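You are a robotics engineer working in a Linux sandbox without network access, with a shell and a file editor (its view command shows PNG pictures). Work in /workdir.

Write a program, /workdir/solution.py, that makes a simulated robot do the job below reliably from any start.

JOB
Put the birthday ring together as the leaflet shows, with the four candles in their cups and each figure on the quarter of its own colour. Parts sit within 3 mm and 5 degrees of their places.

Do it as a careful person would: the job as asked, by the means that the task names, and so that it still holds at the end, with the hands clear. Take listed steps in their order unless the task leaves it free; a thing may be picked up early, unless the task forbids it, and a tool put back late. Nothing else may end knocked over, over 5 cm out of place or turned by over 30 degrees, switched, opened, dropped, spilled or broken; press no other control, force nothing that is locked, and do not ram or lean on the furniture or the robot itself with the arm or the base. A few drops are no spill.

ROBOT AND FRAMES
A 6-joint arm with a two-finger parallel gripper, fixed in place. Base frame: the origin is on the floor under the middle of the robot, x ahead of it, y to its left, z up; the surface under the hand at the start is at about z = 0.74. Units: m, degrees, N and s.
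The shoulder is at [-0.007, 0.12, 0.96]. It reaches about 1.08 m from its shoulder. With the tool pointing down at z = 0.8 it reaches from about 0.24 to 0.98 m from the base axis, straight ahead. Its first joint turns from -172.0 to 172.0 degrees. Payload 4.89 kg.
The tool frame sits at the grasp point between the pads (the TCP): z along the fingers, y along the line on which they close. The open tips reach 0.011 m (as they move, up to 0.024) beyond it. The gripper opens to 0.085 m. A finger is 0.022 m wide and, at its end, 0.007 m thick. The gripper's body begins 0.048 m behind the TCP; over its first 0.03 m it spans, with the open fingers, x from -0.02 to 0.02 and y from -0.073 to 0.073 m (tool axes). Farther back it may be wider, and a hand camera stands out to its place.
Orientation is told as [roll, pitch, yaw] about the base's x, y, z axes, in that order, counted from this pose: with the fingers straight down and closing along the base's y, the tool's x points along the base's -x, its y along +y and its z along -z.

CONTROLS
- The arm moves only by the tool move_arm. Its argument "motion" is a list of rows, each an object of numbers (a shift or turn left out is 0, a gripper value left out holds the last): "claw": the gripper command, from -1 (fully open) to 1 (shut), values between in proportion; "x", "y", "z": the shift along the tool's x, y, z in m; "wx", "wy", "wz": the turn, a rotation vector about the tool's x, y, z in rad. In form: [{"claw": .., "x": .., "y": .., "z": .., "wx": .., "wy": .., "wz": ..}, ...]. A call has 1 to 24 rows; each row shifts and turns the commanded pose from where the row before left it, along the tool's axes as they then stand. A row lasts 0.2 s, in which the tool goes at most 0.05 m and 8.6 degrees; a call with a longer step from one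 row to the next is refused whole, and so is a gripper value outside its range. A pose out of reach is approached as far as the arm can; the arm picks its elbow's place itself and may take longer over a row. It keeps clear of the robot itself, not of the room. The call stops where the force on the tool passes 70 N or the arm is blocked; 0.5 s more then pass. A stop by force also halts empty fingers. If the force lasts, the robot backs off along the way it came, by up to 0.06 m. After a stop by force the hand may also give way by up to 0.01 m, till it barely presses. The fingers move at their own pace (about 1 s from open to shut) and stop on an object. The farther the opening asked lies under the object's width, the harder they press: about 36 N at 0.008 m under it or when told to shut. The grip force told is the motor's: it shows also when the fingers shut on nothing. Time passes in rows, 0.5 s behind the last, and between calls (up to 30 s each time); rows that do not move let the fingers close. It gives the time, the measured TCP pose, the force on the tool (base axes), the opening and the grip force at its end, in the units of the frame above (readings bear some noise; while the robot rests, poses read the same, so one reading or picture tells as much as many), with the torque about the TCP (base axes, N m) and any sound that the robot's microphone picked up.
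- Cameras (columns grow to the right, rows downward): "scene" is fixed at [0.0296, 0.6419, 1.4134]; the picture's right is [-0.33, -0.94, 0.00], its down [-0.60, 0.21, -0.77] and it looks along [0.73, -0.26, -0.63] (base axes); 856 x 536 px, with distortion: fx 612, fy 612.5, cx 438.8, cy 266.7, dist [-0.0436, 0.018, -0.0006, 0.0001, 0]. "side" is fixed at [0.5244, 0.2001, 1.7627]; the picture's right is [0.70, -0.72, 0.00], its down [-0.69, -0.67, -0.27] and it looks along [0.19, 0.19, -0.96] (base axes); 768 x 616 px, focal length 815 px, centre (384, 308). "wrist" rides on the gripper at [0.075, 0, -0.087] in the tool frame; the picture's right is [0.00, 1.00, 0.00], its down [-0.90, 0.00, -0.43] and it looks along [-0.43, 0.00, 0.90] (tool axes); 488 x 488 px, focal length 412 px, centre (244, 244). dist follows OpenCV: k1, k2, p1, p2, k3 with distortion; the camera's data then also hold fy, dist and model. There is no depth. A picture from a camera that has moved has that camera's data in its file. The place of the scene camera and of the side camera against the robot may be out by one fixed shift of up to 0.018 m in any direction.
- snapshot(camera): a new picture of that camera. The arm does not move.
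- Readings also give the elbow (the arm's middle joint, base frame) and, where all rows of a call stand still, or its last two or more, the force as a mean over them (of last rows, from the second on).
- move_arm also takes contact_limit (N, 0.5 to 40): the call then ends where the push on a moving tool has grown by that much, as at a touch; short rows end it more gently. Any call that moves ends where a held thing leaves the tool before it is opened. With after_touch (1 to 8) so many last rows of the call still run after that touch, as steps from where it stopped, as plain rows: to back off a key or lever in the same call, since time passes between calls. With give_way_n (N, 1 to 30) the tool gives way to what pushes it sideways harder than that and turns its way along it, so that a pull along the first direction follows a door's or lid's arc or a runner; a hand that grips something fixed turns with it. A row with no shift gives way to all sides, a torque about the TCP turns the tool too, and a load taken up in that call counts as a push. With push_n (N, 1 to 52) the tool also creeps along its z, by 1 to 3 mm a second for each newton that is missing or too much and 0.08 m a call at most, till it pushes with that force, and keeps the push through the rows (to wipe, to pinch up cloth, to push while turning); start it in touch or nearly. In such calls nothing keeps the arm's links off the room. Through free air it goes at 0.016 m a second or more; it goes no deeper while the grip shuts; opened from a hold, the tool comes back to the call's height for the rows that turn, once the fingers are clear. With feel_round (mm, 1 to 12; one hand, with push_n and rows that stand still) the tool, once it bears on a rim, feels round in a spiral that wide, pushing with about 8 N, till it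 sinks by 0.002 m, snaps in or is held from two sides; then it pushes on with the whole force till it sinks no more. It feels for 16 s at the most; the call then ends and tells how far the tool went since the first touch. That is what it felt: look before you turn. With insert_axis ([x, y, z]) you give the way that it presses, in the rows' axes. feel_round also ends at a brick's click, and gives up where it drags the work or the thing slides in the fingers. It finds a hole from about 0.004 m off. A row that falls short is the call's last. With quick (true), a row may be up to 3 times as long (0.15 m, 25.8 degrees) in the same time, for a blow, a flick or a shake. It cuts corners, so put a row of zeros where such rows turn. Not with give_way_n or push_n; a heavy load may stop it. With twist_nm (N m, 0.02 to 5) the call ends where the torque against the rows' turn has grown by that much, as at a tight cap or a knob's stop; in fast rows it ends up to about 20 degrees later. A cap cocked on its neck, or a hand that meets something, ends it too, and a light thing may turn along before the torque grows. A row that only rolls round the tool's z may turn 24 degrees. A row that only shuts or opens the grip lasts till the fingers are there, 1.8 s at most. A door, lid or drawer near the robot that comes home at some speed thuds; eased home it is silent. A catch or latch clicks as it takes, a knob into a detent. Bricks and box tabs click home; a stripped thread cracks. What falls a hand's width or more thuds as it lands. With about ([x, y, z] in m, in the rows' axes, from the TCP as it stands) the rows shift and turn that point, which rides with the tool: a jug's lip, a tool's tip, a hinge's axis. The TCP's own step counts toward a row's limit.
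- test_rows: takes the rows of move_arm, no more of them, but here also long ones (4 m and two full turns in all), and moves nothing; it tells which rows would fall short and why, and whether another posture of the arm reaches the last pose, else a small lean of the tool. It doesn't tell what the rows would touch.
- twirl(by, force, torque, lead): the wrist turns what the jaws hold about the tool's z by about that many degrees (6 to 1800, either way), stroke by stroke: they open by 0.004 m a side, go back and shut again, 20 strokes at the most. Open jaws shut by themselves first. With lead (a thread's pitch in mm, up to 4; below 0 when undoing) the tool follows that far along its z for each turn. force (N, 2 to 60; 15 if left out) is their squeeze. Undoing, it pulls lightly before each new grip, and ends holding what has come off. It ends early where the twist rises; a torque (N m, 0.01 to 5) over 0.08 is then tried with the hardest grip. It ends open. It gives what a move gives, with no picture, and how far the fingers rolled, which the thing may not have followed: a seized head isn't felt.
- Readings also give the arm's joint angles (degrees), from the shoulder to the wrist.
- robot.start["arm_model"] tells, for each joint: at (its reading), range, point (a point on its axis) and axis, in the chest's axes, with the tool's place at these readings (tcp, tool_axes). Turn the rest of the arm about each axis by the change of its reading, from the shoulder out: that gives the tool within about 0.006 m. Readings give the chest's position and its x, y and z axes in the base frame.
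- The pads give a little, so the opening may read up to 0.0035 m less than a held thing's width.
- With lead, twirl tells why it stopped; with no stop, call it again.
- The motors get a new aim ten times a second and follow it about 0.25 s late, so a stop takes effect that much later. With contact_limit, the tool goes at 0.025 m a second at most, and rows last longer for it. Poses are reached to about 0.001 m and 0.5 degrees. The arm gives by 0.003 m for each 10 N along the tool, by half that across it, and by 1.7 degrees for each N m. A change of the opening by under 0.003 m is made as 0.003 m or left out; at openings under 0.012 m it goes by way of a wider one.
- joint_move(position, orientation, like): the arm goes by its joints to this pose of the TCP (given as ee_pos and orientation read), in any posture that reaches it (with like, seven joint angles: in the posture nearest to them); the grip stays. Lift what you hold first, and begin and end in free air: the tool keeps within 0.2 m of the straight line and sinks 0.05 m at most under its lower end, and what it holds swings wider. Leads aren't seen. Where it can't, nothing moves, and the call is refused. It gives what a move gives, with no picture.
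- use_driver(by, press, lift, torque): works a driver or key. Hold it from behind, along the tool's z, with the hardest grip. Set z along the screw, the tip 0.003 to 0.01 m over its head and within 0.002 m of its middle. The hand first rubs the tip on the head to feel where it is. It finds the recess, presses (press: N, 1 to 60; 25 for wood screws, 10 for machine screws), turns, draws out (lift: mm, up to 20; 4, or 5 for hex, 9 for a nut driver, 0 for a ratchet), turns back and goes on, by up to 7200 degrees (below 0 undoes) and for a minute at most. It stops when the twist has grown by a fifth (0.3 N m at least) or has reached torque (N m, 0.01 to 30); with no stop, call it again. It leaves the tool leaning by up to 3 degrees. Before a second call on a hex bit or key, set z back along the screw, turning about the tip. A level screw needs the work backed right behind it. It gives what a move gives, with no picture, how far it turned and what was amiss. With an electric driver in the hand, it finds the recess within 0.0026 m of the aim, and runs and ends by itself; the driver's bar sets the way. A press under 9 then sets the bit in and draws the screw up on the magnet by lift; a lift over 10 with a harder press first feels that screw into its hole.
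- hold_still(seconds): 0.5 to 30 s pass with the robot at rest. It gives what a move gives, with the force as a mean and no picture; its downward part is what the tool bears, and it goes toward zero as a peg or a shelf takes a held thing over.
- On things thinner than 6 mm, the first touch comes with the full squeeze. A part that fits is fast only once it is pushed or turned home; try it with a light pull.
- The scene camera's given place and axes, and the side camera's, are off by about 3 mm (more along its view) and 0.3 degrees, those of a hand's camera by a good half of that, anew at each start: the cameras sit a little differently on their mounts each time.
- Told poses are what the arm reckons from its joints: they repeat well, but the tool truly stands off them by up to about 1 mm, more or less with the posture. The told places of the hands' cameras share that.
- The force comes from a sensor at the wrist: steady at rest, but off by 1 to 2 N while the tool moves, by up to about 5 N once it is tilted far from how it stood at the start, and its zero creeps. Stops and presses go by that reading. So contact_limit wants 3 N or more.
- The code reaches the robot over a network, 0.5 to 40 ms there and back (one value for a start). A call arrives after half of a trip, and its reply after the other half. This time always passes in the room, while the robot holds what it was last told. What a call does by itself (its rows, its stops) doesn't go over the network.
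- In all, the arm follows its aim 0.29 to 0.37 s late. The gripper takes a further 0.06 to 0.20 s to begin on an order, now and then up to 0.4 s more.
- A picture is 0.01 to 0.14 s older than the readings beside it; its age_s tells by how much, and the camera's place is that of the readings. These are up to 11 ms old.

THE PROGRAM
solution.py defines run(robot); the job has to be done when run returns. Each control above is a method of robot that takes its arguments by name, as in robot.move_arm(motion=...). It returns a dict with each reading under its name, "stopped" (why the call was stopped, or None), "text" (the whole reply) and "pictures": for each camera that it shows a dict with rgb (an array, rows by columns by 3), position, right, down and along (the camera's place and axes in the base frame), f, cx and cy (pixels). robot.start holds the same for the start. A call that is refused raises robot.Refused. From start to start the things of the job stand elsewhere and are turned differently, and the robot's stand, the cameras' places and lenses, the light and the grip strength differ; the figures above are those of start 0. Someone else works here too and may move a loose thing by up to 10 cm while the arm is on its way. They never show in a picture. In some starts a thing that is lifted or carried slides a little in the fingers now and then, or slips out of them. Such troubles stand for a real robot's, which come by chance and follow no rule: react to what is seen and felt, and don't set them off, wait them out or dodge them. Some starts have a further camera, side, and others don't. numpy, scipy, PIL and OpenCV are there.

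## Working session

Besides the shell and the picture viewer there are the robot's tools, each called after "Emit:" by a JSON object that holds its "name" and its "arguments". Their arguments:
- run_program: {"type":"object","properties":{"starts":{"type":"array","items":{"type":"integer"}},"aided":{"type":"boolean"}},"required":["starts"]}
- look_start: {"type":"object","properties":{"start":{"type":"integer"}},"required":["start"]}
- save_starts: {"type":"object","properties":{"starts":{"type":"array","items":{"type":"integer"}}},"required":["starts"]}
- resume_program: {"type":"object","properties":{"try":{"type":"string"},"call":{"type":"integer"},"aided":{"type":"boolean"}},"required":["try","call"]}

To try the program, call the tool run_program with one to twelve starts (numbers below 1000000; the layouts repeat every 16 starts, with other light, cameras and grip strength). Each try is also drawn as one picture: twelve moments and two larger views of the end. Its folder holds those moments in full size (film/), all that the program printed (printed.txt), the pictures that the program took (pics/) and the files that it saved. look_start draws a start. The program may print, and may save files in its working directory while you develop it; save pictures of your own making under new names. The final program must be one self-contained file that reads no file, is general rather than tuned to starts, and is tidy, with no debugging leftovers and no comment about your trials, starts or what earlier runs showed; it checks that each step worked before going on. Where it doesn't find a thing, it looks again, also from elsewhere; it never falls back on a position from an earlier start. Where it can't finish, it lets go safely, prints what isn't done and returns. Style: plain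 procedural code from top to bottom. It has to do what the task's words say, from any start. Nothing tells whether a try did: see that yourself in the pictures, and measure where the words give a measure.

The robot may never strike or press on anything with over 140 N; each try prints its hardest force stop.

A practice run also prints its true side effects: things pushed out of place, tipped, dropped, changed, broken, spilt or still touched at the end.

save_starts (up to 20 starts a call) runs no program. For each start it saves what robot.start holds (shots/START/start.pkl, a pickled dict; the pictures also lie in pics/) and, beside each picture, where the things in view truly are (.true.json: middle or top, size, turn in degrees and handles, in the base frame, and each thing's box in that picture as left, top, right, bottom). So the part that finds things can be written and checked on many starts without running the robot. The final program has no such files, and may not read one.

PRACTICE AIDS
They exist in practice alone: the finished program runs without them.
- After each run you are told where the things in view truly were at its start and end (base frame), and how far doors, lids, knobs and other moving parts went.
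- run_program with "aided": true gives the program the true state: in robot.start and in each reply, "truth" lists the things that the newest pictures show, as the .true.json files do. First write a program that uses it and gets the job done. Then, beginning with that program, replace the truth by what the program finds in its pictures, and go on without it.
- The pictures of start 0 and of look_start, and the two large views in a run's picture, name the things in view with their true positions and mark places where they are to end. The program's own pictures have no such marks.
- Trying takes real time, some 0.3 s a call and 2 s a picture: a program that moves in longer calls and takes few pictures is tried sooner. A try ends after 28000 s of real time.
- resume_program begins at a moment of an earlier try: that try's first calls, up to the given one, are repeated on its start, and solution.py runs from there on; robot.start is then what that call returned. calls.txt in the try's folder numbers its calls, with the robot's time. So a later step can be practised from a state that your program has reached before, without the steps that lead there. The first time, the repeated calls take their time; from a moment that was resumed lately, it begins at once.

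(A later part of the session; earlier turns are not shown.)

View /workdir/v/a.png

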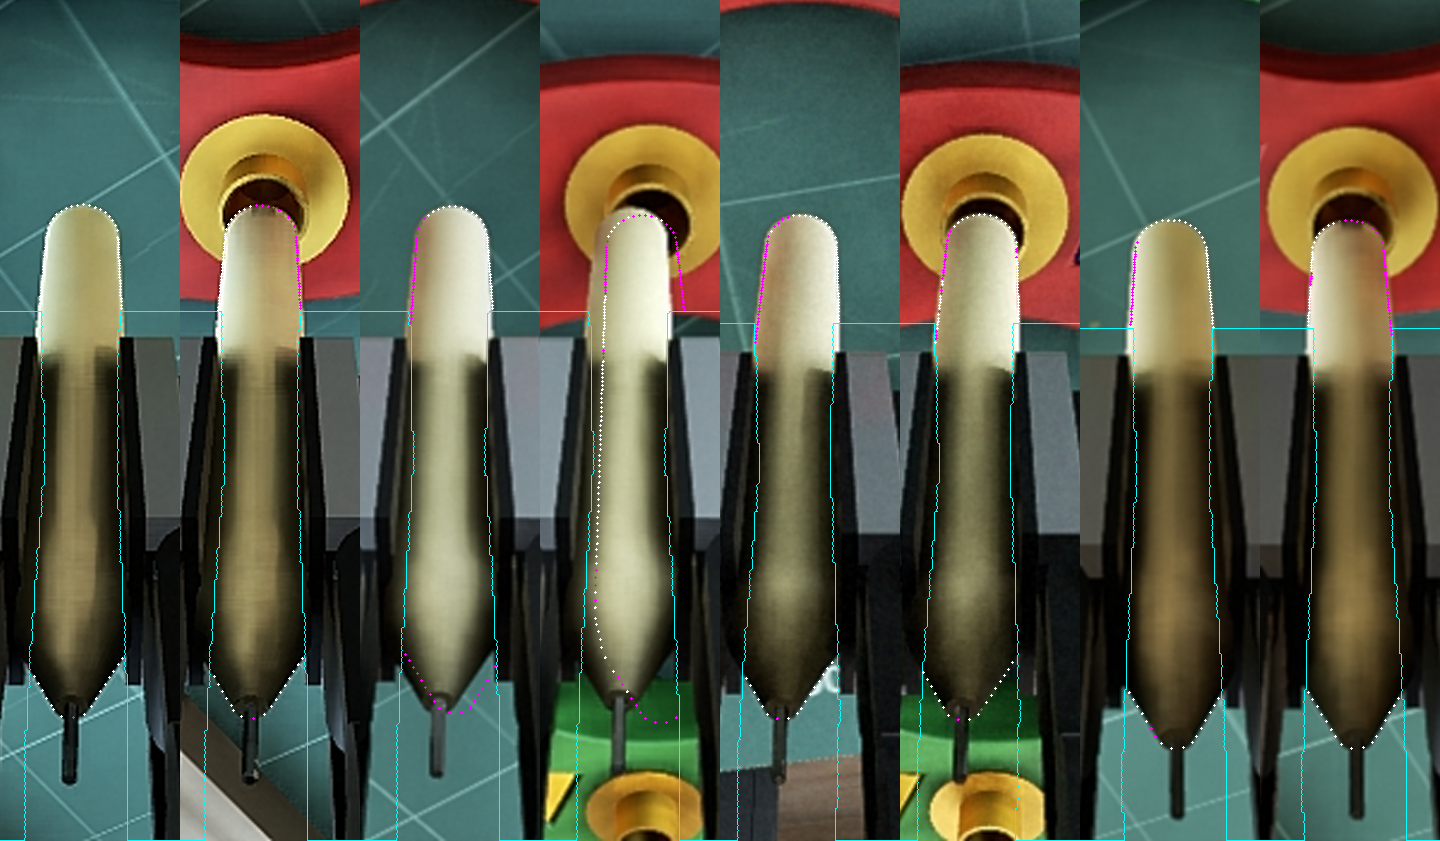

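```bash
cd /workdir && wc -l src/*.py && cat build.sh && cat dev/devhead.py && cat src/a_head.py src/b_shapes.py
```

```text
  124 src/a_head.py
  145 src/b_shapes.py
  231 src/c_vision.py
  318 src/d_find.py
  236 src/e_move.py
  172 src/f_plan.py
  184 src/g_look.py
  128 src/h_ring.py
  345 src/i_job.py
 1883 total
#!/bin/bash
# build.sh [final]
cd /workdir
if [ "$1" = final ]; then cat src/*.py | grep -v '# DEV$' > solution.py
else cat src/*.py dev/devhead.py $1 > solution.py; fi
python3 -m py_compile solution.py && wc -l solution.py


import pickle, time
np.set_printoptions(suppress=True, linewidth=200)
_LOG = open("log.txt", "w")
_N = [0]
_TRUTH = {}
def log(*a):
    print(*a, file=_LOG, flush=True)
def extra(reply):
    known = ("t:", "ee_pos", "orientation", "ft_force", "torque", "grip_width", "grasp_force", "joint", "elbow", "chest")
    return " | ".join(l for l in reply["text"].split("\n") if not l.startswith(known))
def keep_view(view, reply):
    _N[0] += 1
    view["n"] = _N[0]
    log(" picture", _N[0])
    T = reply.get("truth")
    if T is not None:
        _TRUTH["old"] = [t for t in _TRUTH.get("now", []) + _TRUTH.get("old", []) if not any(t["name"] == u["name"] and math.dist(t["centre"], u["centre"]) < 0.02 for u in T)][:60]
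        _TRUTH["now"] = T
    st = {k: v for k, v in world.items() if k not in ("searched", "on_table", "offsets", "survey")}
    pickle.dump((dict(view, rgb=None, maps={}), st, T), open("v%03d.pkl" % _N[0], "wb"))
def pose_text(part):
    return "%s p %s tilt %.1f yaw %.2f" % (name_of(part), part["p"].round(4), tilt_of(part["R"]), bearing(part["R"][:, 0 if part["kind"] == "quarter" else 2]))
def truth_error(part):
    T = [t for t in _TRUTH.get("now", []) + _TRUTH.get("old", []) if t["name"].endswith(part["kind"])]
    if not T:
        return ""
    c = to_base(part, np.array([0, 0.0805, 0.011])) if part["kind"] == "quarter" else middle_of(part)
    t = min(T, key=lambda t: np.linalg.norm(c - t["centre"]))
    return "TRUE err %s tilt %s yaw %s" % (((c - t["centre"]) * 1000).round(1), t["tilt"], t["yaw"])
"""Puts the birthday ring together: four quarters, four cups, four figures, four candles.

Every part is found and measured with the hand camera by fitting its known outline to the
edges in the pictures. A part is measured again in the fingers before it is set in, it is
set in by feel, and its seat is checked in a new picture afterwards.
"""
import math

import cv2
import numpy as np
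from scipy import ndimage
from scipy.spatial.transform import Rotation

MM = 0.001
UP = np.array([0.0, 0.0, 1.0])

# The hand: tool axes with the fingers straight down, and the hand camera in the tool frame.
TOOL_DOWN = np.diag([-1.0, 1.0, -1.0])
CAMERA_AT = np.array([0.075, 0.0, -0.087])
CAMERA_ALONG = np.array([-0.4303, 0.0, 0.9027])
FULL_OPENING = 0.085

# A quarter, in its own frame: origin in the middle of the ring, at the underside.
RING_INNER, RING_MIDDLE, RING_OUTER, RING_HEIGHT = 0.065, 0.090, 0.115, 0.022
CUP_HOLE_ANGLE, FIGURE_HOLE_ANGLE = 67.5, 112.5
CUP_HOLE_RADIUS, FIGURE_HOLE_RADIUS = 0.0092, 0.00545
EDGE_BEVEL, HOLE_BEVEL, CUP_BORE = 0.0011, 0.0006, 0.0075
TAIL = (6.85, 10.8, 12.95, 0.22)
SOCKET = (7.87, 11.6, 13.35, 0.22)
BOARD_HEIGHT, BOARD_HALF = 0.019, 0.127
LEAFLET_HALF, LEAFLET_SLOPE, LEAFLET_HEIGHT = 0.212, 1.8, 0.27
RING_ORDER = ("red", "yellow", "green", "blue")

# Turned parts: (radius, height) in mm from foot to top; height 0 is where the part is seated.
FIGURE_PEG = [(0, -14), (4.0, -14), (5.0, -13), (5.0, 0)]
PROFILES = {
    "cup": [(0, -14), (7.6, -14), (8.5, -13), (8.5, 0), (16, 0), (16.6, 1.6), (8.4, 1.5), (8.4, 11.9), (0, 11.9)],
    "egg": FIGURE_PEG + [(11.4, 0), (10.8, 2.1), (14.3, 8.2), (16.2, 17), (15.25, 26.2), (11.55, 34), (6.3, 40.4),
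                         (0, 41.2)],
    "beehive": FIGURE_PEG + [(15.9, 0), (16.45, 4.1), (14.7, 6), (16.75, 9.6), (14.2, 13), (15.8, 17.4), (12.2, 20),
                             (13.9, 24.4), (9.8, 27), (10.2, 32.1), (4.6, 36.7), (0, 37.2)],
    "spruce": FIGURE_PEG + [(12.2, 0), (11.7, 5), (18.3, 10), (10.9, 24.3), (14.8, 27.3), (7.2, 40.6),
                            (10.3, 42.9), (0, 61.2)],
    "toadstool": FIGURE_PEG + [(12.2, 0), (8.5, 24.5), (19, 24.5), (17.9, 31.5), (12.4, 38.9), (5.4, 42.1),
                               (0, 42.6)],
    "candle": [(0, -15), (5.6, -15), (6.3, -14), (6.2, 73), (5.4, 77), (1.7, 84.5), (0, 85)],
}
COLOUR_OF = {"cup": "yellow", "egg": "blue", "beehive": "yellow", "spruce": "green", "toadstool": "red",
             "candle": "cream"}
FIGURE_OF = {"red": "toadstool", "yellow": "beehive", "green": "spruce", "blue": "egg"}

# Colours: hue and its spread, then where saturation and brightness begin to count and count fully.
COLOURS = {
    "red": (359, 9, (0.22, 0.36), (0.06, 0.12)),
    "yellow": (46, 13, (0.34, 0.48), (0.08, 0.16)),
    "green": (128, 18, (0.18, 0.30), (0.04, 0.09)),
    "blue": (217, 14, (0.28, 0.42), (0.06, 0.12)),
    "cream": (56, 10, (0.09, 0.17), (0.25, 0.40)),
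    "mat": (175, 15, (0.12, 0.22), (0.06, 0.12)),
    "white": (0, 180, (0.16, 0.09), (0.50, 0.65)),
}
MAT_TINT = np.array([0.63, 1.0, 0.965])


# ---------------------------------------------------------------- small geometry

def unit(v):
    return v / np.maximum(np.linalg.norm(v, axis=-1, keepdims=True), 1e-12)


def turn(vector):
    """Rotation matrix of a rotation vector in radians."""
    return cv2.Rodrigues(np.asarray(vector, float))[0]


def turn_vector(matrix):
    return Rotation.from_matrix(matrix).as_rotvec()


def about_z(degrees):
    return turn(UP * math.radians(degrees))


def heading(degrees):
    return np.array([math.cos(math.radians(degrees)), math.sin(math.radians(degrees)), 0.0])


def bearing(v):
    return math.degrees(math.atan2(v[1], v[0]))


def wrapped(degrees):
    return (degrees + 180.0) % 360.0 - 180.0


def swing(a, b):
    """The shortest rotation that takes direction a to direction b."""
    axis = np.cross(a, b)
    size = np.linalg.norm(axis)
    if size < 1e-9:
        return np.eye(3) if a @ b > 0 else turn(math.pi * unit(np.cross(a, [0.8, 0.6, 0.1])))
    return turn(axis / size * math.atan2(size, a @ b))


def tilt_of(matrix):
    return math.degrees(math.acos(np.clip(matrix[2, 2], -1, 1)))


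def level_distance(a, b):
    return math.hypot(a[0] - b[0], a[1] - b[1])


def ramp(x, zero, one):
    return np.clip((x - zero) / (one - zero), 0.0, 1.0)


def box_corners(xs, ys, zs):
    return np.array([(x, y, z) for x in xs for y in ys for z in zs])


def tip_reach(opening):
    """How far the finger tips stand beyond the TCP at this opening."""
    return math.sqrt(0.057 ** 2 - (min(opening, FULL_OPENING) / 2 - 0.005) ** 2) - 0.0325


# ---------------------------------------------------------------- shapes of the parts

def quarter_outline():
    """Corners of a quarter, counter-clockwise: outer arc, tail, inner arc, socket."""
    def joint(angle, sizes, outward):
        neck, end, length, gap = (s * MM for s in sizes)
        radial, onward = heading(angle), heading(angle + 90)
        face = gap if outward > 0 else -gap
        points = [(-neck, face), (-end, length), (end, length), (neck, face)][::outward]
        return [radial * (RING_MIDDLE + r) + onward * t for r, t in points]

    def arc(radius):
        first, last = 45 + math.degrees(SOCKET[3] * MM / radius), 135 - math.degrees(TAIL[3] * MM / radius)
        return [radius * heading(a) for a in np.linspace(first, last, 31)]

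    return np.array(arc(RING_OUTER) + joint(135, TAIL, -1) + arc(RING_INNER)[::-1] + joint(45, SOCKET, 1))


def quarter_shape():
    corners = quarter_outline()
    points, tangents = [], []
    for a, b in zip(corners, np.roll(corners, -1, axis=0)):
        length = np.linalg.norm(b - a)
        margin = 1.2 * MM / length if length > 0.007 else 0.0
        count = max(1, round(length / (1.6 * MM)))
        for share in margin + (1 - 2 * margin) * (np.arange(count) + 0.5) / count:
            points.append(a + share * (b - a))
            tangents.append(unit(b - a))
    rims, rim_tangents = [], []
    for angle, radius in ((CUP_HOLE_ANGLE, CUP_HOLE_RADIUS), (FIGURE_HOLE_ANGLE, FIGURE_HOLE_RADIUS)):
        for a in np.linspace(0, 360, round(radius * 4000), endpoint=False):
            rims.append(RING_MIDDLE * heading(angle) + radius * heading(a) + (RING_HEIGHT - HOLE_BEVEL) * UP)
            rim_tangents.append(heading(a - 90))
    inside = np.array([r * heading(a) for r in (0.069, 0.079, 0.090, 0.101, 0.111) for a in np.linspace(47, 133, 21)])
    holes = RING_MIDDLE * np.array([heading(CUP_HOLE_ANGLE), heading(FIGURE_HOLE_ANGLE), heading(49)])
    inside = inside[np.linalg.norm(inside[:, None] - holes, axis=2).min(axis=1) > 0.0125]
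    skin = np.vstack([np.array(points)[::2] + z * UP for z in (0, RING_HEIGHT / 2, RING_HEIGHT)]
                     + [inside + RING_HEIGHT * UP])
    return dict(corners=corners, points=np.array(points), tangents=np.array(tangents), rims=np.array(rims),
                rim_tangents=np.array(rim_tangents), inside=inside + RING_HEIGHT * UP, skin=skin,
                middle=RING_MIDDLE * heading(90) + RING_HEIGHT / 2 * UP, foot=RING_MIDDLE * math.sqrt(0.5) * heading(90))


def turned_shape(kind):
    profile = np.array(PROFILES[kind], float) * MM
    steps = np.diff(profile, axis=0)
    normals = unit(np.stack([steps[:, 1], -steps[:, 0]], axis=1))
    circles, lines, skin = [], [], []
    for i in range(1, len(profile) - 1):
        radius, height = profile[i]
        if normals[i - 1, 0] * normals[i, 1] > normals[i - 1, 1] * normals[i, 0]:
            for a in np.linspace(0, 2 * math.pi, max(4, round(radius * 6000)), endpoint=False):
                circles.append((radius, height, a, *normals[i - 1], *normals[i]))
    for start, step, normal in zip(profile, steps, normals):
        count = max(1, round(np.linalg.norm(step) / (1.05 * MM)))
        for k in range(count):
            radius, height = start + step * (k + 0.5) / count
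            lines.append((radius, height, *normal))
            if k % 4 == 0:
                skin += [radius * heading(a) + height * UP for a in range(0, 360, 30)]
    hoops = np.array([[r * heading(a) + z * UP for a in range(0, 360, 12)] for r, z in profile])
    return dict(profile=profile, circles=np.array(circles), lines=np.array(lines), hoops=hoops,
                skin=np.array(skin), middle=UP * (profile[0, 1] + profile[-1, 1]) / 2, foot=UP * profile[0, 1])


SHAPES = {kind: turned_shape(kind) for kind in PROFILES}
SHAPES["quarter"] = quarter_shape()


def new_part(kind, colour, p, R):
    """A part at place p with axes R."""
    return dict(kind=kind, colour=colour, p=np.array(p, float), R=np.array(R, float))


def name_of(part):
    return part["colour"] + " quarter" if part["kind"] == "quarter" else part["kind"]


def to_base(part, points):
    return points @ part["R"].T + part["p"]


def middle_of(part):
    return to_base(part, SHAPES[part["kind"]]["middle"])


def relative(part, p, R):
    """The part in the frame that stands at p with axes R."""
    return dict(part, p=(part["p"] - p) @ R, R=R.T @ part["R"])


def carried_to(part, p, R):
    """A part given in some frame, when that frame stands at p with axes R."""
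    return dict(part, p=p + R @ part["p"], R=R @ part["R"])


def move_along(parts, before, after):
    """Moves the parts as a frame has moved from one pose to another."""
    spin = turn(turn_vector(after["R"] @ before["R"].T))
    shift = after["p"] - spin @ before["p"]
    for part in parts:
        part.update(carried_to(part, shift, spin))


def quarter_contour(eye):
    """Edges of a quarter as seen from eye: points, tangents and whether each borders on the background."""
    shape = SHAPES["quarter"]
    points, tangents = shape["points"], shape["tangents"]
    facing = np.sum(np.cross(tangents, UP) * unit(eye - points), axis=1)
    top, foot = facing < 0.0, facing > 0.03
    return (np.vstack([points[top] + (RING_HEIGHT - EDGE_BEVEL) * UP, points[foot] + EDGE_BEVEL * UP, shape["rims"]]),
            np.vstack([tangents[top], tangents[foot], shape["rim_tangents"]]),
            np.repeat(["outline", "foot", "hole"], [top.sum(), foot.sum(), len(shape["rims"])]))


def turned_contour(kind, eye):
    """The same for a turned part: arcs of its circles, and the lines where its sides turn away."""
    radius, height, angle, ra, za, rb, zb = SHAPES[kind]["circles"].T
    radial = np.stack([np.cos(angle), np.sin(angle), 0 * angle], axis=1)
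    out, rise = radial @ eye - radius, eye[2] - height
    below, above = ra * out + za * rise > 0, rb * out + zb * rise > 0
    edge = below != above
    points = [(radial * radius[:, None] + height[:, None] * UP)[edge]]
    tangents = [(np.cross(UP, radial) * np.where(above, 1, -1)[:, None])[edge]]
    radius, height, nr, nz = SHAPES[kind]["lines"].T
    cosine = (nr * radius + nz * (height - eye[2])) / (nr * math.hypot(eye[0], eye[1]) + 1e-12)
    side = np.abs(cosine) < 0.98
    for sign in (1, -1):
        angle = math.atan2(eye[1], eye[0]) + sign * np.arccos(cosine[side])
        radial = np.stack([np.cos(angle), np.sin(angle), 0 * angle], axis=1)
        points.append(radial * radius[side, None] + height[side, None] * UP)
        tangents.append(sign * (nr[side, None] * UP - nz[side, None] * radial))
    points, tangents = np.vstack(points), np.vstack(tangents)
    sorts = np.full(len(points), "outline")
    if kind == "toadstool":
        sorts[points[:, 2] < 0.024] = "pale"
    if kind != "candle" and kind != "cup":
        sorts[points[:, 2] < -0.0001] = "peg"
    if kind == "cup" and eye[2] > 0.4 * np.linalg.norm(eye):
        radial = np.array([heading(bearing(eye) + a) for a in range(-117, 118, 9)])
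        points = np.vstack([points, CUP_BORE * radial + SHAPES[kind]["profile"][-1, 1] * UP])
        tangents, sorts = np.vstack([tangents, np.cross(radial, UP)]), np.append(sorts, ["hole"] * len(radial))
    return points, tangents, sorts
```

```bash
cd /workdir && cat src/c_vision.py src/d_find.py
```

```text
# ---------------------------------------------------------------- pictures

# What is known about the room and the robot; filled in as the job goes on.
world = {}


def make_view(picture, opening):
    """A picture of the hand camera, with the camera's told place and the opening of the fingers."""
    axes = Rotation.from_matrix(np.array([picture["right"], picture["down"], picture["along"]], float)).as_matrix()
    return dict(rgb=np.asarray(picture["rgb"]), told_at=np.array(picture["position"], float), told_axes=axes,
                f=float(picture["f"]), centre=np.array([picture["cx"], picture["cy"]], float) - 0.5,
                opening=opening, load=None, maps={})


def camera_of(view):
    """The camera's place and axes, corrected for how it sits on its mount."""
    mount = world["mount"]
    return view["told_at"] + mount[:3] @ view["told_axes"], turn(-mount[3:]) @ view["told_axes"]


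def tool_of(view):
    """The tool's pose when the picture was taken."""
    along = unit(CAMERA_ALONG)
    R = view["told_axes"].T @ np.array([[0.0, 1.0, 0.0], np.cross(along, [0.0, 1.0, 0.0]), along])
    return view["told_at"] - R @ CAMERA_AT, R


def seen_from_tool(view):
    """The view in the tool's own frame, for measuring the part in the shade of the fingers."""
    p, R = tool_of(view)
    return dict(view, told_at=(view["told_at"] - p) @ R, told_axes=view["told_axes"] @ R, load=None, shaded=True,
                maps={})


def project(view, points):
    eye, axes = camera_of(view)
    local = (points - eye) @ axes.T
    return view["centre"] + view["f"] * local[..., :2] / np.maximum(local[..., 2:], 0.005)


def sample(image, pixels, outside=0.0):
    """Values of an image at pixel positions of any shape."""
    flat = np.clip(pixels, -1e4, 1e4).reshape(-1, pixels.shape[-2], 2).astype(np.float32)
    values = cv2.remap(image, flat, None, cv2.INTER_LINEAR, borderMode=cv2.BORDER_CONSTANT, borderValue=outside)
    return values.reshape(pixels.shape[:-1] + image.shape[2:])


def balanced(view):
    if "rgb" not in view["maps"]:
        view["maps"]["rgb"] = cv2.GaussianBlur(view["rgb"].astype(np.float32), (0, 0), 0.6) * world["gains"]
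    return view["maps"]["rgb"]


def colour_map(view, colour):
    """For each pixel, how much it looks like this colour, from 0 to 1."""
    maps = view["maps"]
    if "hsv" not in maps:
        maps["hsv"] = cv2.split(cv2.cvtColor(balanced(view) / 255, cv2.COLOR_RGB2HSV))
    if colour not in maps:
        hue, saturation, value = maps["hsv"]
        middle, spread, strength, brightness = COLOURS[colour]
        likeness = ramp(np.abs(wrapped(hue - middle)), spread + 8, spread)
        maps[colour] = (likeness * ramp(saturation, *strength) * ramp(value, *brightness)).astype(np.float32)
        if colour == "cream":
            maps[colour] *= ramp(saturation, 0.56, 0.46)
    return maps[colour]


def fill_hull(mask, pixels):
    hull = cv2.convexHull(np.clip(pixels * 8, -3e4, 3e4).astype(np.int32))
    cv2.fillConvexPoly(mask, hull, 1, shift=3)


def finger_mask(view):
    """The pixels that the gripper covers, with what it carries."""
    if "fingers" not in view["maps"]:
        p, R = tool_of(view)
        half, tip = view["opening"] / 2, tip_reach(view["opening"])
        mask = np.zeros(view["rgb"].shape[:2], np.uint8)
        for side in (1, -1):
            pad = box_corners((-0.0115, 0.0115), (side * half, side * (half + 0.008)), (tip + 0.001, tip - 0.04))
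            back = box_corners((-0.009, 0.009), (side * half, side * (half + 0.017)), (tip - 0.02,))
            link = box_corners((-0.014, 0.019), (side * half, side * (half + 0.032)), (tip - 0.041,))
            knuckle = box_corners((-0.02, 0.02), (side * 0.004, side * 0.075), (-0.05,))
            fill_hull(mask, project(view, np.vstack([pad, back]) @ R.T + p))
            fill_hull(mask, project(view, np.vstack([back, link]) @ R.T + p))
            fill_hull(mask, project(view, np.vstack([link, knuckle]) @ R.T + p))
        if view["load"] is not None:
            mask |= cv2.dilate(part_mask(view, carried_to(view["load"], p, R)), np.ones((5, 5), np.uint8))
        view["maps"]["fingers"] = cv2.dilate(mask, np.ones((5, 5), np.uint8))
    return view["maps"]["fingers"]


def part_mask(view, part, lowest=-1.0):
    """The pixels that a part covers; of a turned part, only what is above the height lowest on it."""
    mask = np.zeros(view["rgb"].shape[:2], np.uint8)
    shape = SHAPES[part["kind"]]
    if part["kind"] == "quarter":
        for z in np.linspace(0, RING_HEIGHT, 8):
            pixels = project(view, to_base(part, shape["corners"] + z * UP))
            cv2.fillPoly(mask, [np.clip(pixels * 8, -3e4, 3e4).astype(np.int32)], 1, shift=3)
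    else:
        hoops = shape["hoops"].copy()
        hoops[..., 2] = np.maximum(hoops[..., 2], lowest)
        pixels = project(view, to_base(part, hoops))
        for i in range(len(pixels) - 1):
            fill_hull(mask, pixels[i:i + 2].reshape(-1, 2))
    return mask


def sunk_below(part):
    """Up to which height on it a turned part is hidden in its hole."""
    return 0.0 if part.get("sunk") else -1.0


def visible_contour(view, part, others):
    """The edges of a part that this view should show: points, pixels, outward normals and sorts."""
    eye = camera_of(view)[0]
    local_eye = (eye - part["p"]) @ part["R"]
    if part["kind"] == "quarter":
        points, tangents, sorts = quarter_contour(local_eye)
        keep = np.ones(len(points), bool)
    else:
        points, tangents, sorts = turned_contour(part["kind"], local_eye)
        keep = points[:, 2] >= sunk_below(part) - 1e-6
    base = to_base(part, points)
    pixels = project(view, base)
    along = unit(project(view, to_base(part, points + 1e-4 * tangents)) - pixels)
    normals = np.stack([-along[:, 1], along[:, 0]], axis=1)
    keep &= np.all((pixels > 6) & (pixels < np.array(view["rgb"].shape[1::-1]) - 7), axis=1)
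    if not keep.any():
        return base[keep], pixels[keep], normals[keep], sorts[keep]
    own = part_mask(view, part, sunk_below(part))
    keep &= (sample(own, pixels + 2.2 * normals) == 0) | (sorts == "hole")
    keep &= sample(finger_mask(view), pixels) == 0
    for other in others:
        reach = 0.11 if other["kind"] == "quarter" else 0.06
        offset = middle_of(other) - eye
        if np.linalg.norm(np.cross(unit(base - eye), offset), axis=1).min() > reach:
            continue
        covered = sample(cv2.dilate(part_mask(view, other, sunk_below(other)), np.ones((5, 5), np.uint8)), pixels) > 0
        if other["kind"] == "quarter":
            keep &= ~(covered & ((base - other["p"]) @ other["R"][:, 2] < RING_HEIGHT - 0.003))
        else:
            skin = to_base(other, SHAPES[other["kind"]]["skin"][::5])
            nearest = np.argmax(unit(base - eye) @ unit(skin - eye).T, axis=1)
            keep &= ~(covered & (np.linalg.norm(skin[nearest] - eye, axis=1) < np.linalg.norm(base - eye, axis=1) + 0.012))
    return base[keep], pixels[keep], normals[keep], sorts[keep]


def find_edges(view, colour, pixels, normals, sorts, span):
    """Along each normal, the offset in pixels of the likeliest edge of the part, and the trust in it."""
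    steps = np.arange(-span - 4, span + 4.1, 0.5)
    lines = pixels[:, None] + steps[None, :, None] * normals[:, None]
    sideways = normals[:, None, ::-1] * [1, -1]
    rgb = sum(sample(balanced(view), lines + k * sideways) for k in (-1, 0, 1)) / 3
    like = sample(colour_map(view, colour), lines)
    if colour in ("cream", "yellow"):
        like = np.maximum(like, 0.8 * ramp(rgb[..., :2].min(axis=2), 215, 240))
    pale = (sorts == "pale") | (sorts == "peg")
    if pale.any():
        red, green = rgb[pale, :, 0], rgb[pale, :, 1]
        like[pale] = ramp(red / (green + 1), 0.85, 0.95) * ramp(red, 50, 80)
    if view.get("shaded"):
        like = np.maximum(like, 0.7 * ramp(rgb.max(axis=2), 50, 30) * (sorts != "hole")[:, None])
    slope = np.linalg.norm(rgb[:, 9:-7] - rgb[:, 7:-9], axis=2)
    before = np.linalg.norm(rgb[:, 8:-8] - rgb[:, 6:-10], axis=2)
    after = np.linalg.norm(rgb[:, 10:-6] - rgb[:, 8:-8], axis=2)
    within = (like[:, 2:-14] + like[:, 4:-12]) / 2
    beyond = (like[:, 12:-4] + like[:, 14:-2]) / 2
    light = rgb.sum(axis=2)
    darker = ramp(light[:, 13:-3] / (light[:, 3:-13] + 1), 0.85, 0.55)
    fitting = np.where((sorts == "hole")[:, None], within * darker, within * (1 - 0.75 * beyond))
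    score = fitting * slope / (slope + 12) * ((slope >= before) & (slope > after))
    best = np.argmax(score * np.exp(-0.6 * (steps[8:-8] / span) ** 2), axis=1)
    at = (np.arange(len(best)), best)
    shift = 0.25 * (before[at] - after[at]) / np.minimum(before[at] - 2 * slope[at] + after[at], -1e-6)
    trust = ramp(score[at], 0.06, 0.45) * np.where(sorts == "foot", 0.4, 1.0)
    return steps[8:-8][best] + np.clip(shift, -0.25, 0.25), trust


def edge_rows(view, part, others, span):
    """One equation for each edge point: how its pixel moves with the point, the miss, and the trust."""
    points, pixels, normals, sorts = visible_contour(view, part, others)
    if len(points) == 0:
        return points, points, np.zeros(0), np.zeros(0)
    miss, trust = find_edges(view, part["colour"], pixels, normals, sorts, span)
    eye, axes = camera_of(view)
    depth = (points - eye) @ axes[2]
    slant = np.sum(normals * (pixels - view["centre"]), axis=1)
    return points, (view["f"] * normals @ axes[:2] - slant[:, None] * axes[2]) / depth[:, None], miss, trust


def fit_part(part, views, freedom, others=(), spans=(8, 5, 3, 2), joined=(), mount_freedom=None):
    """Moves the part till its outline lies on the edges in the views; returns the share that does.

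    freedom is how far it may shift (mm) and turn (degrees) along and about the three axes. The joined
    parts are fitted with it as one piece. With mount_freedom, the camera's seat is found at the same time.
    """
    group = [part, *joined]
    limits = np.concatenate([freedom, mount_freedom if mount_freedom is not None else np.zeros(6)])
    stiffness = np.diag(1 / (np.maximum(limits, 1e-3) * np.tile([MM] * 3 + [math.radians(1)] * 3, 2)) ** 2)
    total = np.concatenate([np.zeros(6), world["mount"] if mount_freedom is not None else np.zeros(6)])
    share = 0.0
    for span in spans:
        pivot, rows, misses, trusts = np.mean([middle_of(member) for member in group], axis=0), [], [], []
        for view in views:
            eye, axes = camera_of(view)
            for member in group:
                hiding = [other for other in [*others, *group] if other is not member]
                points, pull, miss, trust = edge_rows(view, member, hiding, span)
                rows.append(np.hstack([pull, np.cross(points - pivot, pull),
                                       -pull @ axes.T, -np.cross(points - eye, pull) @ axes.T]))
                misses.append(miss)
                trusts.append(trust)
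        part["seen"] = sum(len(miss) for miss in misses)
        if part["seen"] < 12:
            return 0.0
        rows, miss, trust = np.vstack(rows), np.concatenate(misses), np.concatenate(trusts)
        step = np.zeros(12)
        for scale in (0.6 * span, 0.35 * span, 0.25 * span, 0.2 * span):
            weight = 0.3 * trust / (1 + ((miss - rows @ step) / scale) ** 2) ** 2
            normal = rows.T * weight @ rows + stiffness
            step = np.linalg.solve(normal, rows.T * weight @ miss - stiffness @ total)
        total += step
        move_along(group, dict(p=pivot, R=np.eye(3)), dict(p=pivot + step[:3], R=turn(step[3:6])))
        if mount_freedom is not None:
            world["mount"] = total[6:].copy()
        share = float(np.mean((np.abs(miss - rows @ step) < 1.2) & (trust > 0.1)))
    return share

# ---------------------------------------------------------------- the table from above

CELL, CELLS = 0.003, 440


def cell_of(points):
    """Column and row on the map of the table."""
    return (np.asarray(points)[..., :2] - world["map_corner"]) / CELL


def place_of(cell, height=0.0):
    return np.append(world["map_corner"] + np.asarray(cell, float) * CELL, world["table"] + height)


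def from_above(view, image, height):
    """An image of the view laid onto the level plane at this height over the table."""
    eye, axes = camera_of(view)
    lens = np.array([[view["f"], 0, view["centre"][0]], [0, view["f"], view["centre"][1]], [0, 0, 1]])
    plane = lens @ axes @ np.stack([[CELL, 0, 0], [0, CELL, 0], place_of((0, 0), height) - eye], axis=1)
    warped = cv2.warpPerspective(image, plane, (CELLS, CELLS), flags=cv2.INTER_LINEAR | cv2.WARP_INVERSE_MAP)
    steps = np.arange(CELLS, dtype=np.float32)
    return warped * (plane[2, 0] * steps + (plane[2, 1] * steps + plane[2, 2])[:, None] > 0.02)


def colour_level(views, colour, height, hidden=None):
    """How much each cell at this height looks like the colour over all views, and how many views show it."""
    total, count = np.zeros((2, CELLS, CELLS), np.float32)
    for i, view in enumerate(views):
        shown = 1.0 - finger_mask(view).astype(np.float32)
        if hidden is not None:
            shown *= 1 - hidden[i]
        total += from_above(view, colour_map(view, colour) * shown, height)
        count += from_above(view, shown, height)
    return total / np.maximum(count, 0.7), count


def disc(radius):
    size = 2 * round(radius / CELL) + 1
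    return cv2.getStructuringElement(cv2.MORPH_ELLIPSE, (size, size))


def largest_patch(mask):
    labels, count = ndimage.label(mask)
    return labels == 1 + np.argmax(np.bincount(labels.ravel(), minlength=2)[1:])


def hull_of(mask):
    hull = np.zeros(mask.shape, np.uint8)
    if mask.any():
        cv2.fillConvexPoly(hull, cv2.convexHull(cv2.findNonZero(mask.astype(np.uint8))), 1)
    return hull > 0


def balance_colours(views):
    """Takes the camera's colour cast out, by the cutting mat."""
    rgb = np.concatenate([view["rgb"][::4, ::4].reshape(-1, 3) for view in views]).astype(np.float32)
    hue, saturation, value = cv2.cvtColor(rgb[None] / 255, cv2.COLOR_RGB2HSV)[0].T
    mat = rgb[(hue > 110) & (hue < 210) & (saturation > 0.12) & (value > 0.15)]
    if len(mat) > 1000:
        world["gains"] = (MAT_TINT / np.median(mat / mat[:, 1:2], axis=0)).astype(np.float32)
    for view in views:
        view["maps"].clear()


def rectangle(x0, x1, y0, y1):
    return np.array([(x0, y0, 0), (x1, y0, 0), (x1, y1, 0), (x0, y1, 0)], float)


def best_match(evidence, layers, angles):
    """Where and how turned a pattern fits the evidence best: score, cell and angle.

    The pattern is painted from layers of (polygon, value); its positive and its negative area count alike.
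    """
    half = int(max(np.linalg.norm(polygon, axis=1).max() for polygon, _ in layers) / CELL) + 2
    left, top, width, height = cv2.boundingRect((evidence > 0.2).astype(np.uint8))
    best = (-1.0, (0, 0), 0.0)
    if width == 0:
        return best
    padded = cv2.copyMakeBorder(evidence.astype(np.float32), half, half, half, half, cv2.BORDER_CONSTANT)
    window = padded[top:top + height + 2 * half, left:left + width + 2 * half]
    for angle in angles:
        pattern = np.zeros((2 * half + 1, 2 * half + 1), np.float32)
        for polygon, value in layers:
            corners = (polygon @ about_z(angle).T)[:, :2] / CELL + half
            cv2.fillPoly(pattern, [np.round(corners * 8).astype(np.int32)], float(value), shift=3)
        pattern /= np.where(pattern > 0, np.sum(pattern > 0), np.sum(pattern < 0)).astype(np.float32)
        _, score, _, cell = cv2.minMaxLoc(cv2.matchTemplate(window, pattern, cv2.TM_CCORR))
        if score > best[0]:
            best = (score, (cell[0] + left, cell[1] + top), angle)
    return best


def ground_height(points, margin=0.0):
    """Height of the table, the boards and the leaflet under points, their edges grown by margin."""
    height = np.zeros(points.shape[:-1])
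    for centre, axes in world["boards"]:
        on_board = np.abs((points - centre) @ axes[:, :2]).max(axis=-1) < BOARD_HALF + margin
        height = np.where(on_board, BOARD_HEIGHT, height)
    if world["leaflet"] is not None:
        local = (points - world["leaflet"][0]) @ world["leaflet"][1]
        rise = np.clip((local[..., 1] + margin) * LEAFLET_SLOPE, 0, LEAFLET_HEIGHT)
        height = np.maximum(height, rise * (np.abs(local[..., 0]) < LEAFLET_HALF + margin))
    return world["table"] + height


def map_table(views):
    """Finds the mat, the two boards and the leaflet."""
    mat, count = colour_level(views, "mat", 0.0)
    table = hull_of(largest_patch(cv2.morphologyEx((mat > 0.6).astype(np.uint8), cv2.MORPH_OPEN, disc(0.015))))
    white = colour_level(views, "white", 0.0)[0] - mat
    raised, raised_count = colour_level(views, "mat", BOARD_HEIGHT)
    wood = (1 - 2 * raised) * np.minimum(raised_count, 1) * table
    layers = [(rectangle(-s, s, -s, s), value) for s, value in
              ((BOARD_HALF + 0.028, -1), (BOARD_HALF + 0.006, 0), (BOARD_HALF - 0.004, 1), (0.08, 0))]
    places = np.dstack([*(np.mgrid[:CELLS, :CELLS][::-1] * CELL + world["map_corner"][:, None, None]), mat * 0])
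    world.update(boards=[], leaflet=None)
    for _ in range(2):
        score, cell, angle = best_match(wood, layers, np.arange(0, 90, 1.5))
        if score > 1.0:
            world["boards"].append((place_of(cell), about_z(angle)))
            wood[ground_height(places) > world["table"]] = 0
    white[ground_height(places, 0.02) > world["table"]] = 0
    layers = [(rectangle(-LEAFLET_HALF - 0.04, LEAFLET_HALF + 0.04, -0.018, 0.02), -1),
              (rectangle(-LEAFLET_HALF - 0.006, LEAFLET_HALF + 0.006, -0.003, 0.03), 0),
              (rectangle(-LEAFLET_HALF + 0.004, LEAFLET_HALF - 0.004, 0.003, 0.05), 1)]
    facing = bearing(place_of((CELLS / 2, CELLS / 2))) - 90
    score, cell, angle = best_match(white * cv2.dilate(table.astype(np.uint8), disc(0.03)), layers,
                                    facing + np.arange(-75, 76, 1.5))
    if score > 0.6:
        world["leaflet"] = (place_of(cell), about_z(angle))
    within_reach = np.linalg.norm(places[..., :2] - world["arm"]["foot"][:2], axis=2) < 1.06
    world["searched"] = table & within_reach & (ground_height(places) < world["table"] + 1.1 * BOARD_HEIGHT)
    world["on_table"] = ndimage.distance_transform_edt(table) * CELL


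def leaflet_mask(view):
    mask = np.zeros(view["rgb"].shape[:2], np.uint8)
    if world["leaflet"] is not None:
        rises = np.linspace(0, LEAFLET_HEIGHT, 12)
        sheet = np.array([(x, z / LEAFLET_SLOPE, z) for x in np.linspace(-1, 1, 12) * LEAFLET_HALF for z in rises])
        sheet = sheet @ world["leaflet"][1].T + world["leaflet"][0]
        eye, axes = camera_of(view)
        sheet = sheet[(sheet - eye) @ axes[2] > 0.05]
        if len(sheet) > 2:
            fill_hull(mask, project(view, sheet))
    return mask


# ---------------------------------------------------------------- finding the parts

def shows(view, part):
    """Whether the part's middle lies in the picture."""
    pixel = project(view, middle_of(part))
    return bool(np.all((pixel > 10) & (pixel < np.array(view["rgb"].shape[1::-1]) - 10)))


def nearest_views(views, part, count=4):
    """The views that show the part best."""
    def worth(view):
        covered = sample(finger_mask(view), project(view, to_base(part, SHAPES[part["kind"]]["skin"][::7])), 1.0)
        return (1 - covered.mean()) / np.linalg.norm(middle_of(part) - view["told_at"])
    return sorted((view for view in views if shows(view, part)), key=worth, reverse=True)[:count]


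def find_quarter(views, colour, others):
    shape = SHAPES["quarter"]
    middle = shape["middle"] * [1, 1, 0]
    outline = shape["corners"] - middle
    around = np.array([r * heading(a) for r, way in ((RING_OUTER + 0.018, 1), (RING_INNER - 0.018, -1))
                       for a in np.linspace(30, 152, 20)[::way]]) - middle
    layers = [(around, -1), (outline, 1)]
    hidden = [leaflet_mask(view) for view in views]
    best, best_share = None, 0.45
    for height in (0.0, BOARD_HEIGHT):
        level, count = colour_level(views, colour, height + RING_HEIGHT, hidden)
        score, cell, angle = best_match(level * world["searched"], layers, np.arange(0, 360, 4))
        if score < 0.4:
            continue
        part = new_part("quarter", colour, place_of(cell, height) - about_z(angle) @ middle, about_z(angle))
        near = nearest_views(views, part)
        share = fit_part(part, near, [8, 8, 4, 0, 0, 6], others, spans=(8, 6, 4, 3, 2)) if near else 0.0
        if near and share < 0.7:
            tilted = dict(part)
            tilted_share = fit_part(tilted, near, [8, 8, 8, 8, 8, 6], others, spans=(12, 10, 8, 6, 4, 3, 2))
            if tilted_share > share + 0.1:
                part, share = tilted, tilted_share
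        if share > best_share:
            best, best_share = part, share
            part["share"] = share
    return best


def resting_poses(kind):
    """The ways a turned part can lie on a level top: its tilt, and how high its seat point then is."""
    profile = SHAPES[kind]["profile"]
    hull = cv2.convexHull((profile / MM).astype(np.float32))[:, 0] * MM
    poses = []
    for a, b in zip(hull, np.roll(hull, -1, axis=0)):
        down = unit(np.array([b[1] - a[1], a[0] - b[0]]))
        if np.linalg.norm(b - a) > 0.007 and down[0] > -0.5 and down[1] > -0.95:
            poses.append((math.degrees(math.atan2(down[0], -down[1])), float(down @ a)))
    return poses


def body_likeness(part, views):
    """How much the pictures show the part's colour where it is supposed to be."""
    skin = SHAPES[part["kind"]]["skin"]
    if part["kind"] not in ("cup", "candle") or part.get("sunk"):
        skin = skin[skin[:, 2] >= (0.024 if part["kind"] == "toadstool" else 0.0)]
    points = to_base(part, skin[::2] * [0.8, 0.8, 1.0])
    total = count = 0.0
    for view in views:
        pixels = project(view, points)
        shown = 1 - sample(finger_mask(view), pixels, 1.0).astype(np.float32)
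        total += np.sum(sample(colour_map(view, part["colour"]), pixels) * shown)
        count += shown.sum()
    return total / max(count, 1.0)


def guesses_at(kind, spot, views):
    """The likeliest poses of a part of this kind whose body was seen at spot: upright first, then lying."""
    ground = float(ground_height(spot))
    foot = -SHAPES[kind]["profile"][0, 1]
    seat = np.array([spot[0], spot[1], max(ground, world["table"] + foot)])
    shifts = box_corners(np.arange(-0.016, 0.017, 0.004), np.arange(-0.016, 0.017, 0.004), (0,))
    upright = [dict(new_part(kind, COLOUR_OF[kind], seat + shift, np.eye(3)), sunk=ground > world["table"])
               for shift in shifts]
    yield max(upright, key=lambda part: body_likeness(part, views) - 2 * level_distance(part["p"], seat))
    body = UP * {"cup": 0.0, "toadstool": 0.031}.get(kind, SHAPES[kind]["middle"][2] + 0.003)
    lying = []
    for tilt, height in resting_poses(kind):
        for angle in range(0, 360, 15):
            R = about_z(angle) @ turn([0, math.radians(tilt), 0])
            for slide in ((-0.03, -0.015, 0, 0.015, 0.03) if kind == "candle" else (0,)):
                p = spot - R @ (body + slide * UP)
                lying.append(new_part(kind, COLOUR_OF[kind], [p[0], p[1], ground + height], R))
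    scores = np.array([body_likeness(part, views) for part in lying])
    for _ in range(4):
        best = int(np.argmax(scores))
        if scores[best] < 0.45:
            return
        scores[[part["R"][:, 2] @ lying[best]["R"][:, 2] > 0.85 for part in lying]] = 0
        yield lying[best]


def identify(kinds, spot, views, others):
    """The part, of one of these kinds, that best explains a patch of colour at spot; or None."""
    near = nearest_views(views, new_part("cup", "yellow", spot, np.eye(3)))
    best, best_share = None, 0.0
    guesses = [guesses_at(kind, spot, near) for kind in kinds]
    while near and guesses:
        for source in list(guesses):
            part = next(source, None)
            if part is None:
                guesses.remove(source)
                continue
            freedom = [8, 8, 1.5, 0, 0, 0] if part.get("sunk") else [8, 8, 6, 10, 10, 10]
            share = fit_part(part, near, freedom, others, spans=(10, 7, 5, 3, 2))
            share *= ramp(body_likeness(part, near), 0.2, 0.55)
            if share > best_share + (0.08 if best is not None and best.get("sunk") and not part.get("sunk") else 0):
                best, best_share = part, share
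        if best is not None and best.get("sunk") and best_share > 0.62:
            break
    if best_share < 0.42 or best["seen"] < 40:
        return None
    best["share"] = best_share
    return best


def overlapping(part, others):
    """Whether a turned part would stand in the same space as one of the others."""
    axis = to_base(part, np.linspace(*SHAPES[part["kind"]]["profile"][[0, -1], 1], 9)[:, None] * UP)
    for other in others:
        if other["kind"] != "quarter":
            theirs = to_base(other, np.linspace(*SHAPES[other["kind"]]["profile"][[0, -1], 1], 9)[:, None] * UP)
            if np.linalg.norm(axis[:, None] - theirs, axis=2).min() < 0.011:
                return True
    return False


def find_small_parts(views, wanted, known):
    """Looks for the wanted kinds of turned parts, among what the known parts do not explain."""
    found, doubtful, wanted = [], [], list(wanted)
    for colour in ("red", "yellow", "green", "blue", "cream"):
        heights = (0.035, 0.055, 0.075, 0.09) if colour == "cream" else (0.024, 0.034, 0.046)
        searches = [heights, (0.021,), (0.01,), (0.03,)] if colour == "yellow" else [heights, (0.01,), (0.03,)]
        for heights in searches:
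            if not any(COLOUR_OF[kind] == colour for kind in wanted):
                break
            hidden = []
            for view in views:
                mask = leaflet_mask(view)
                for part in known + found:
                    if part["colour"] == colour:
                        mask = mask | part_mask(view, part, sunk_below(part))
                hidden.append(cv2.dilate(mask, np.ones((5, 5), np.uint8)))
            levels = [colour_level(views, colour, height, hidden) for height in heights]
            evidence = np.mean([level * ramp(count, -1, 2) for level, count in levels], axis=0) * world["searched"]
            evidence = cv2.GaussianBlur(evidence, (0, 0), 1.2 if colour == "cream" else 2.2)
            for _ in range(7):
                kinds = sorted({kind for kind in wanted if COLOUR_OF[kind] == colour})
                _, peak, _, cell = cv2.minMaxLoc(evidence)
                if peak < 0.3 or not kinds:
                    break
                cv2.circle(evidence, cell, round(0.022 / CELL), 0, -1)
                part = identify(kinds, place_of(cell, np.mean(heights)), views, known + found)
                if part is not None and part["share"] < 0.68:
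                    doubtful.append(part)
                elif part is not None and not overlapping(part, known + found):
                    found.append(part)
                    wanted.remove(part["kind"])
    for part in sorted(doubtful, key=lambda part: -part["share"]):
        if part["kind"] in wanted and not overlapping(part, known + found):
            found.append(part)
            wanted.remove(part["kind"])
    return found
```

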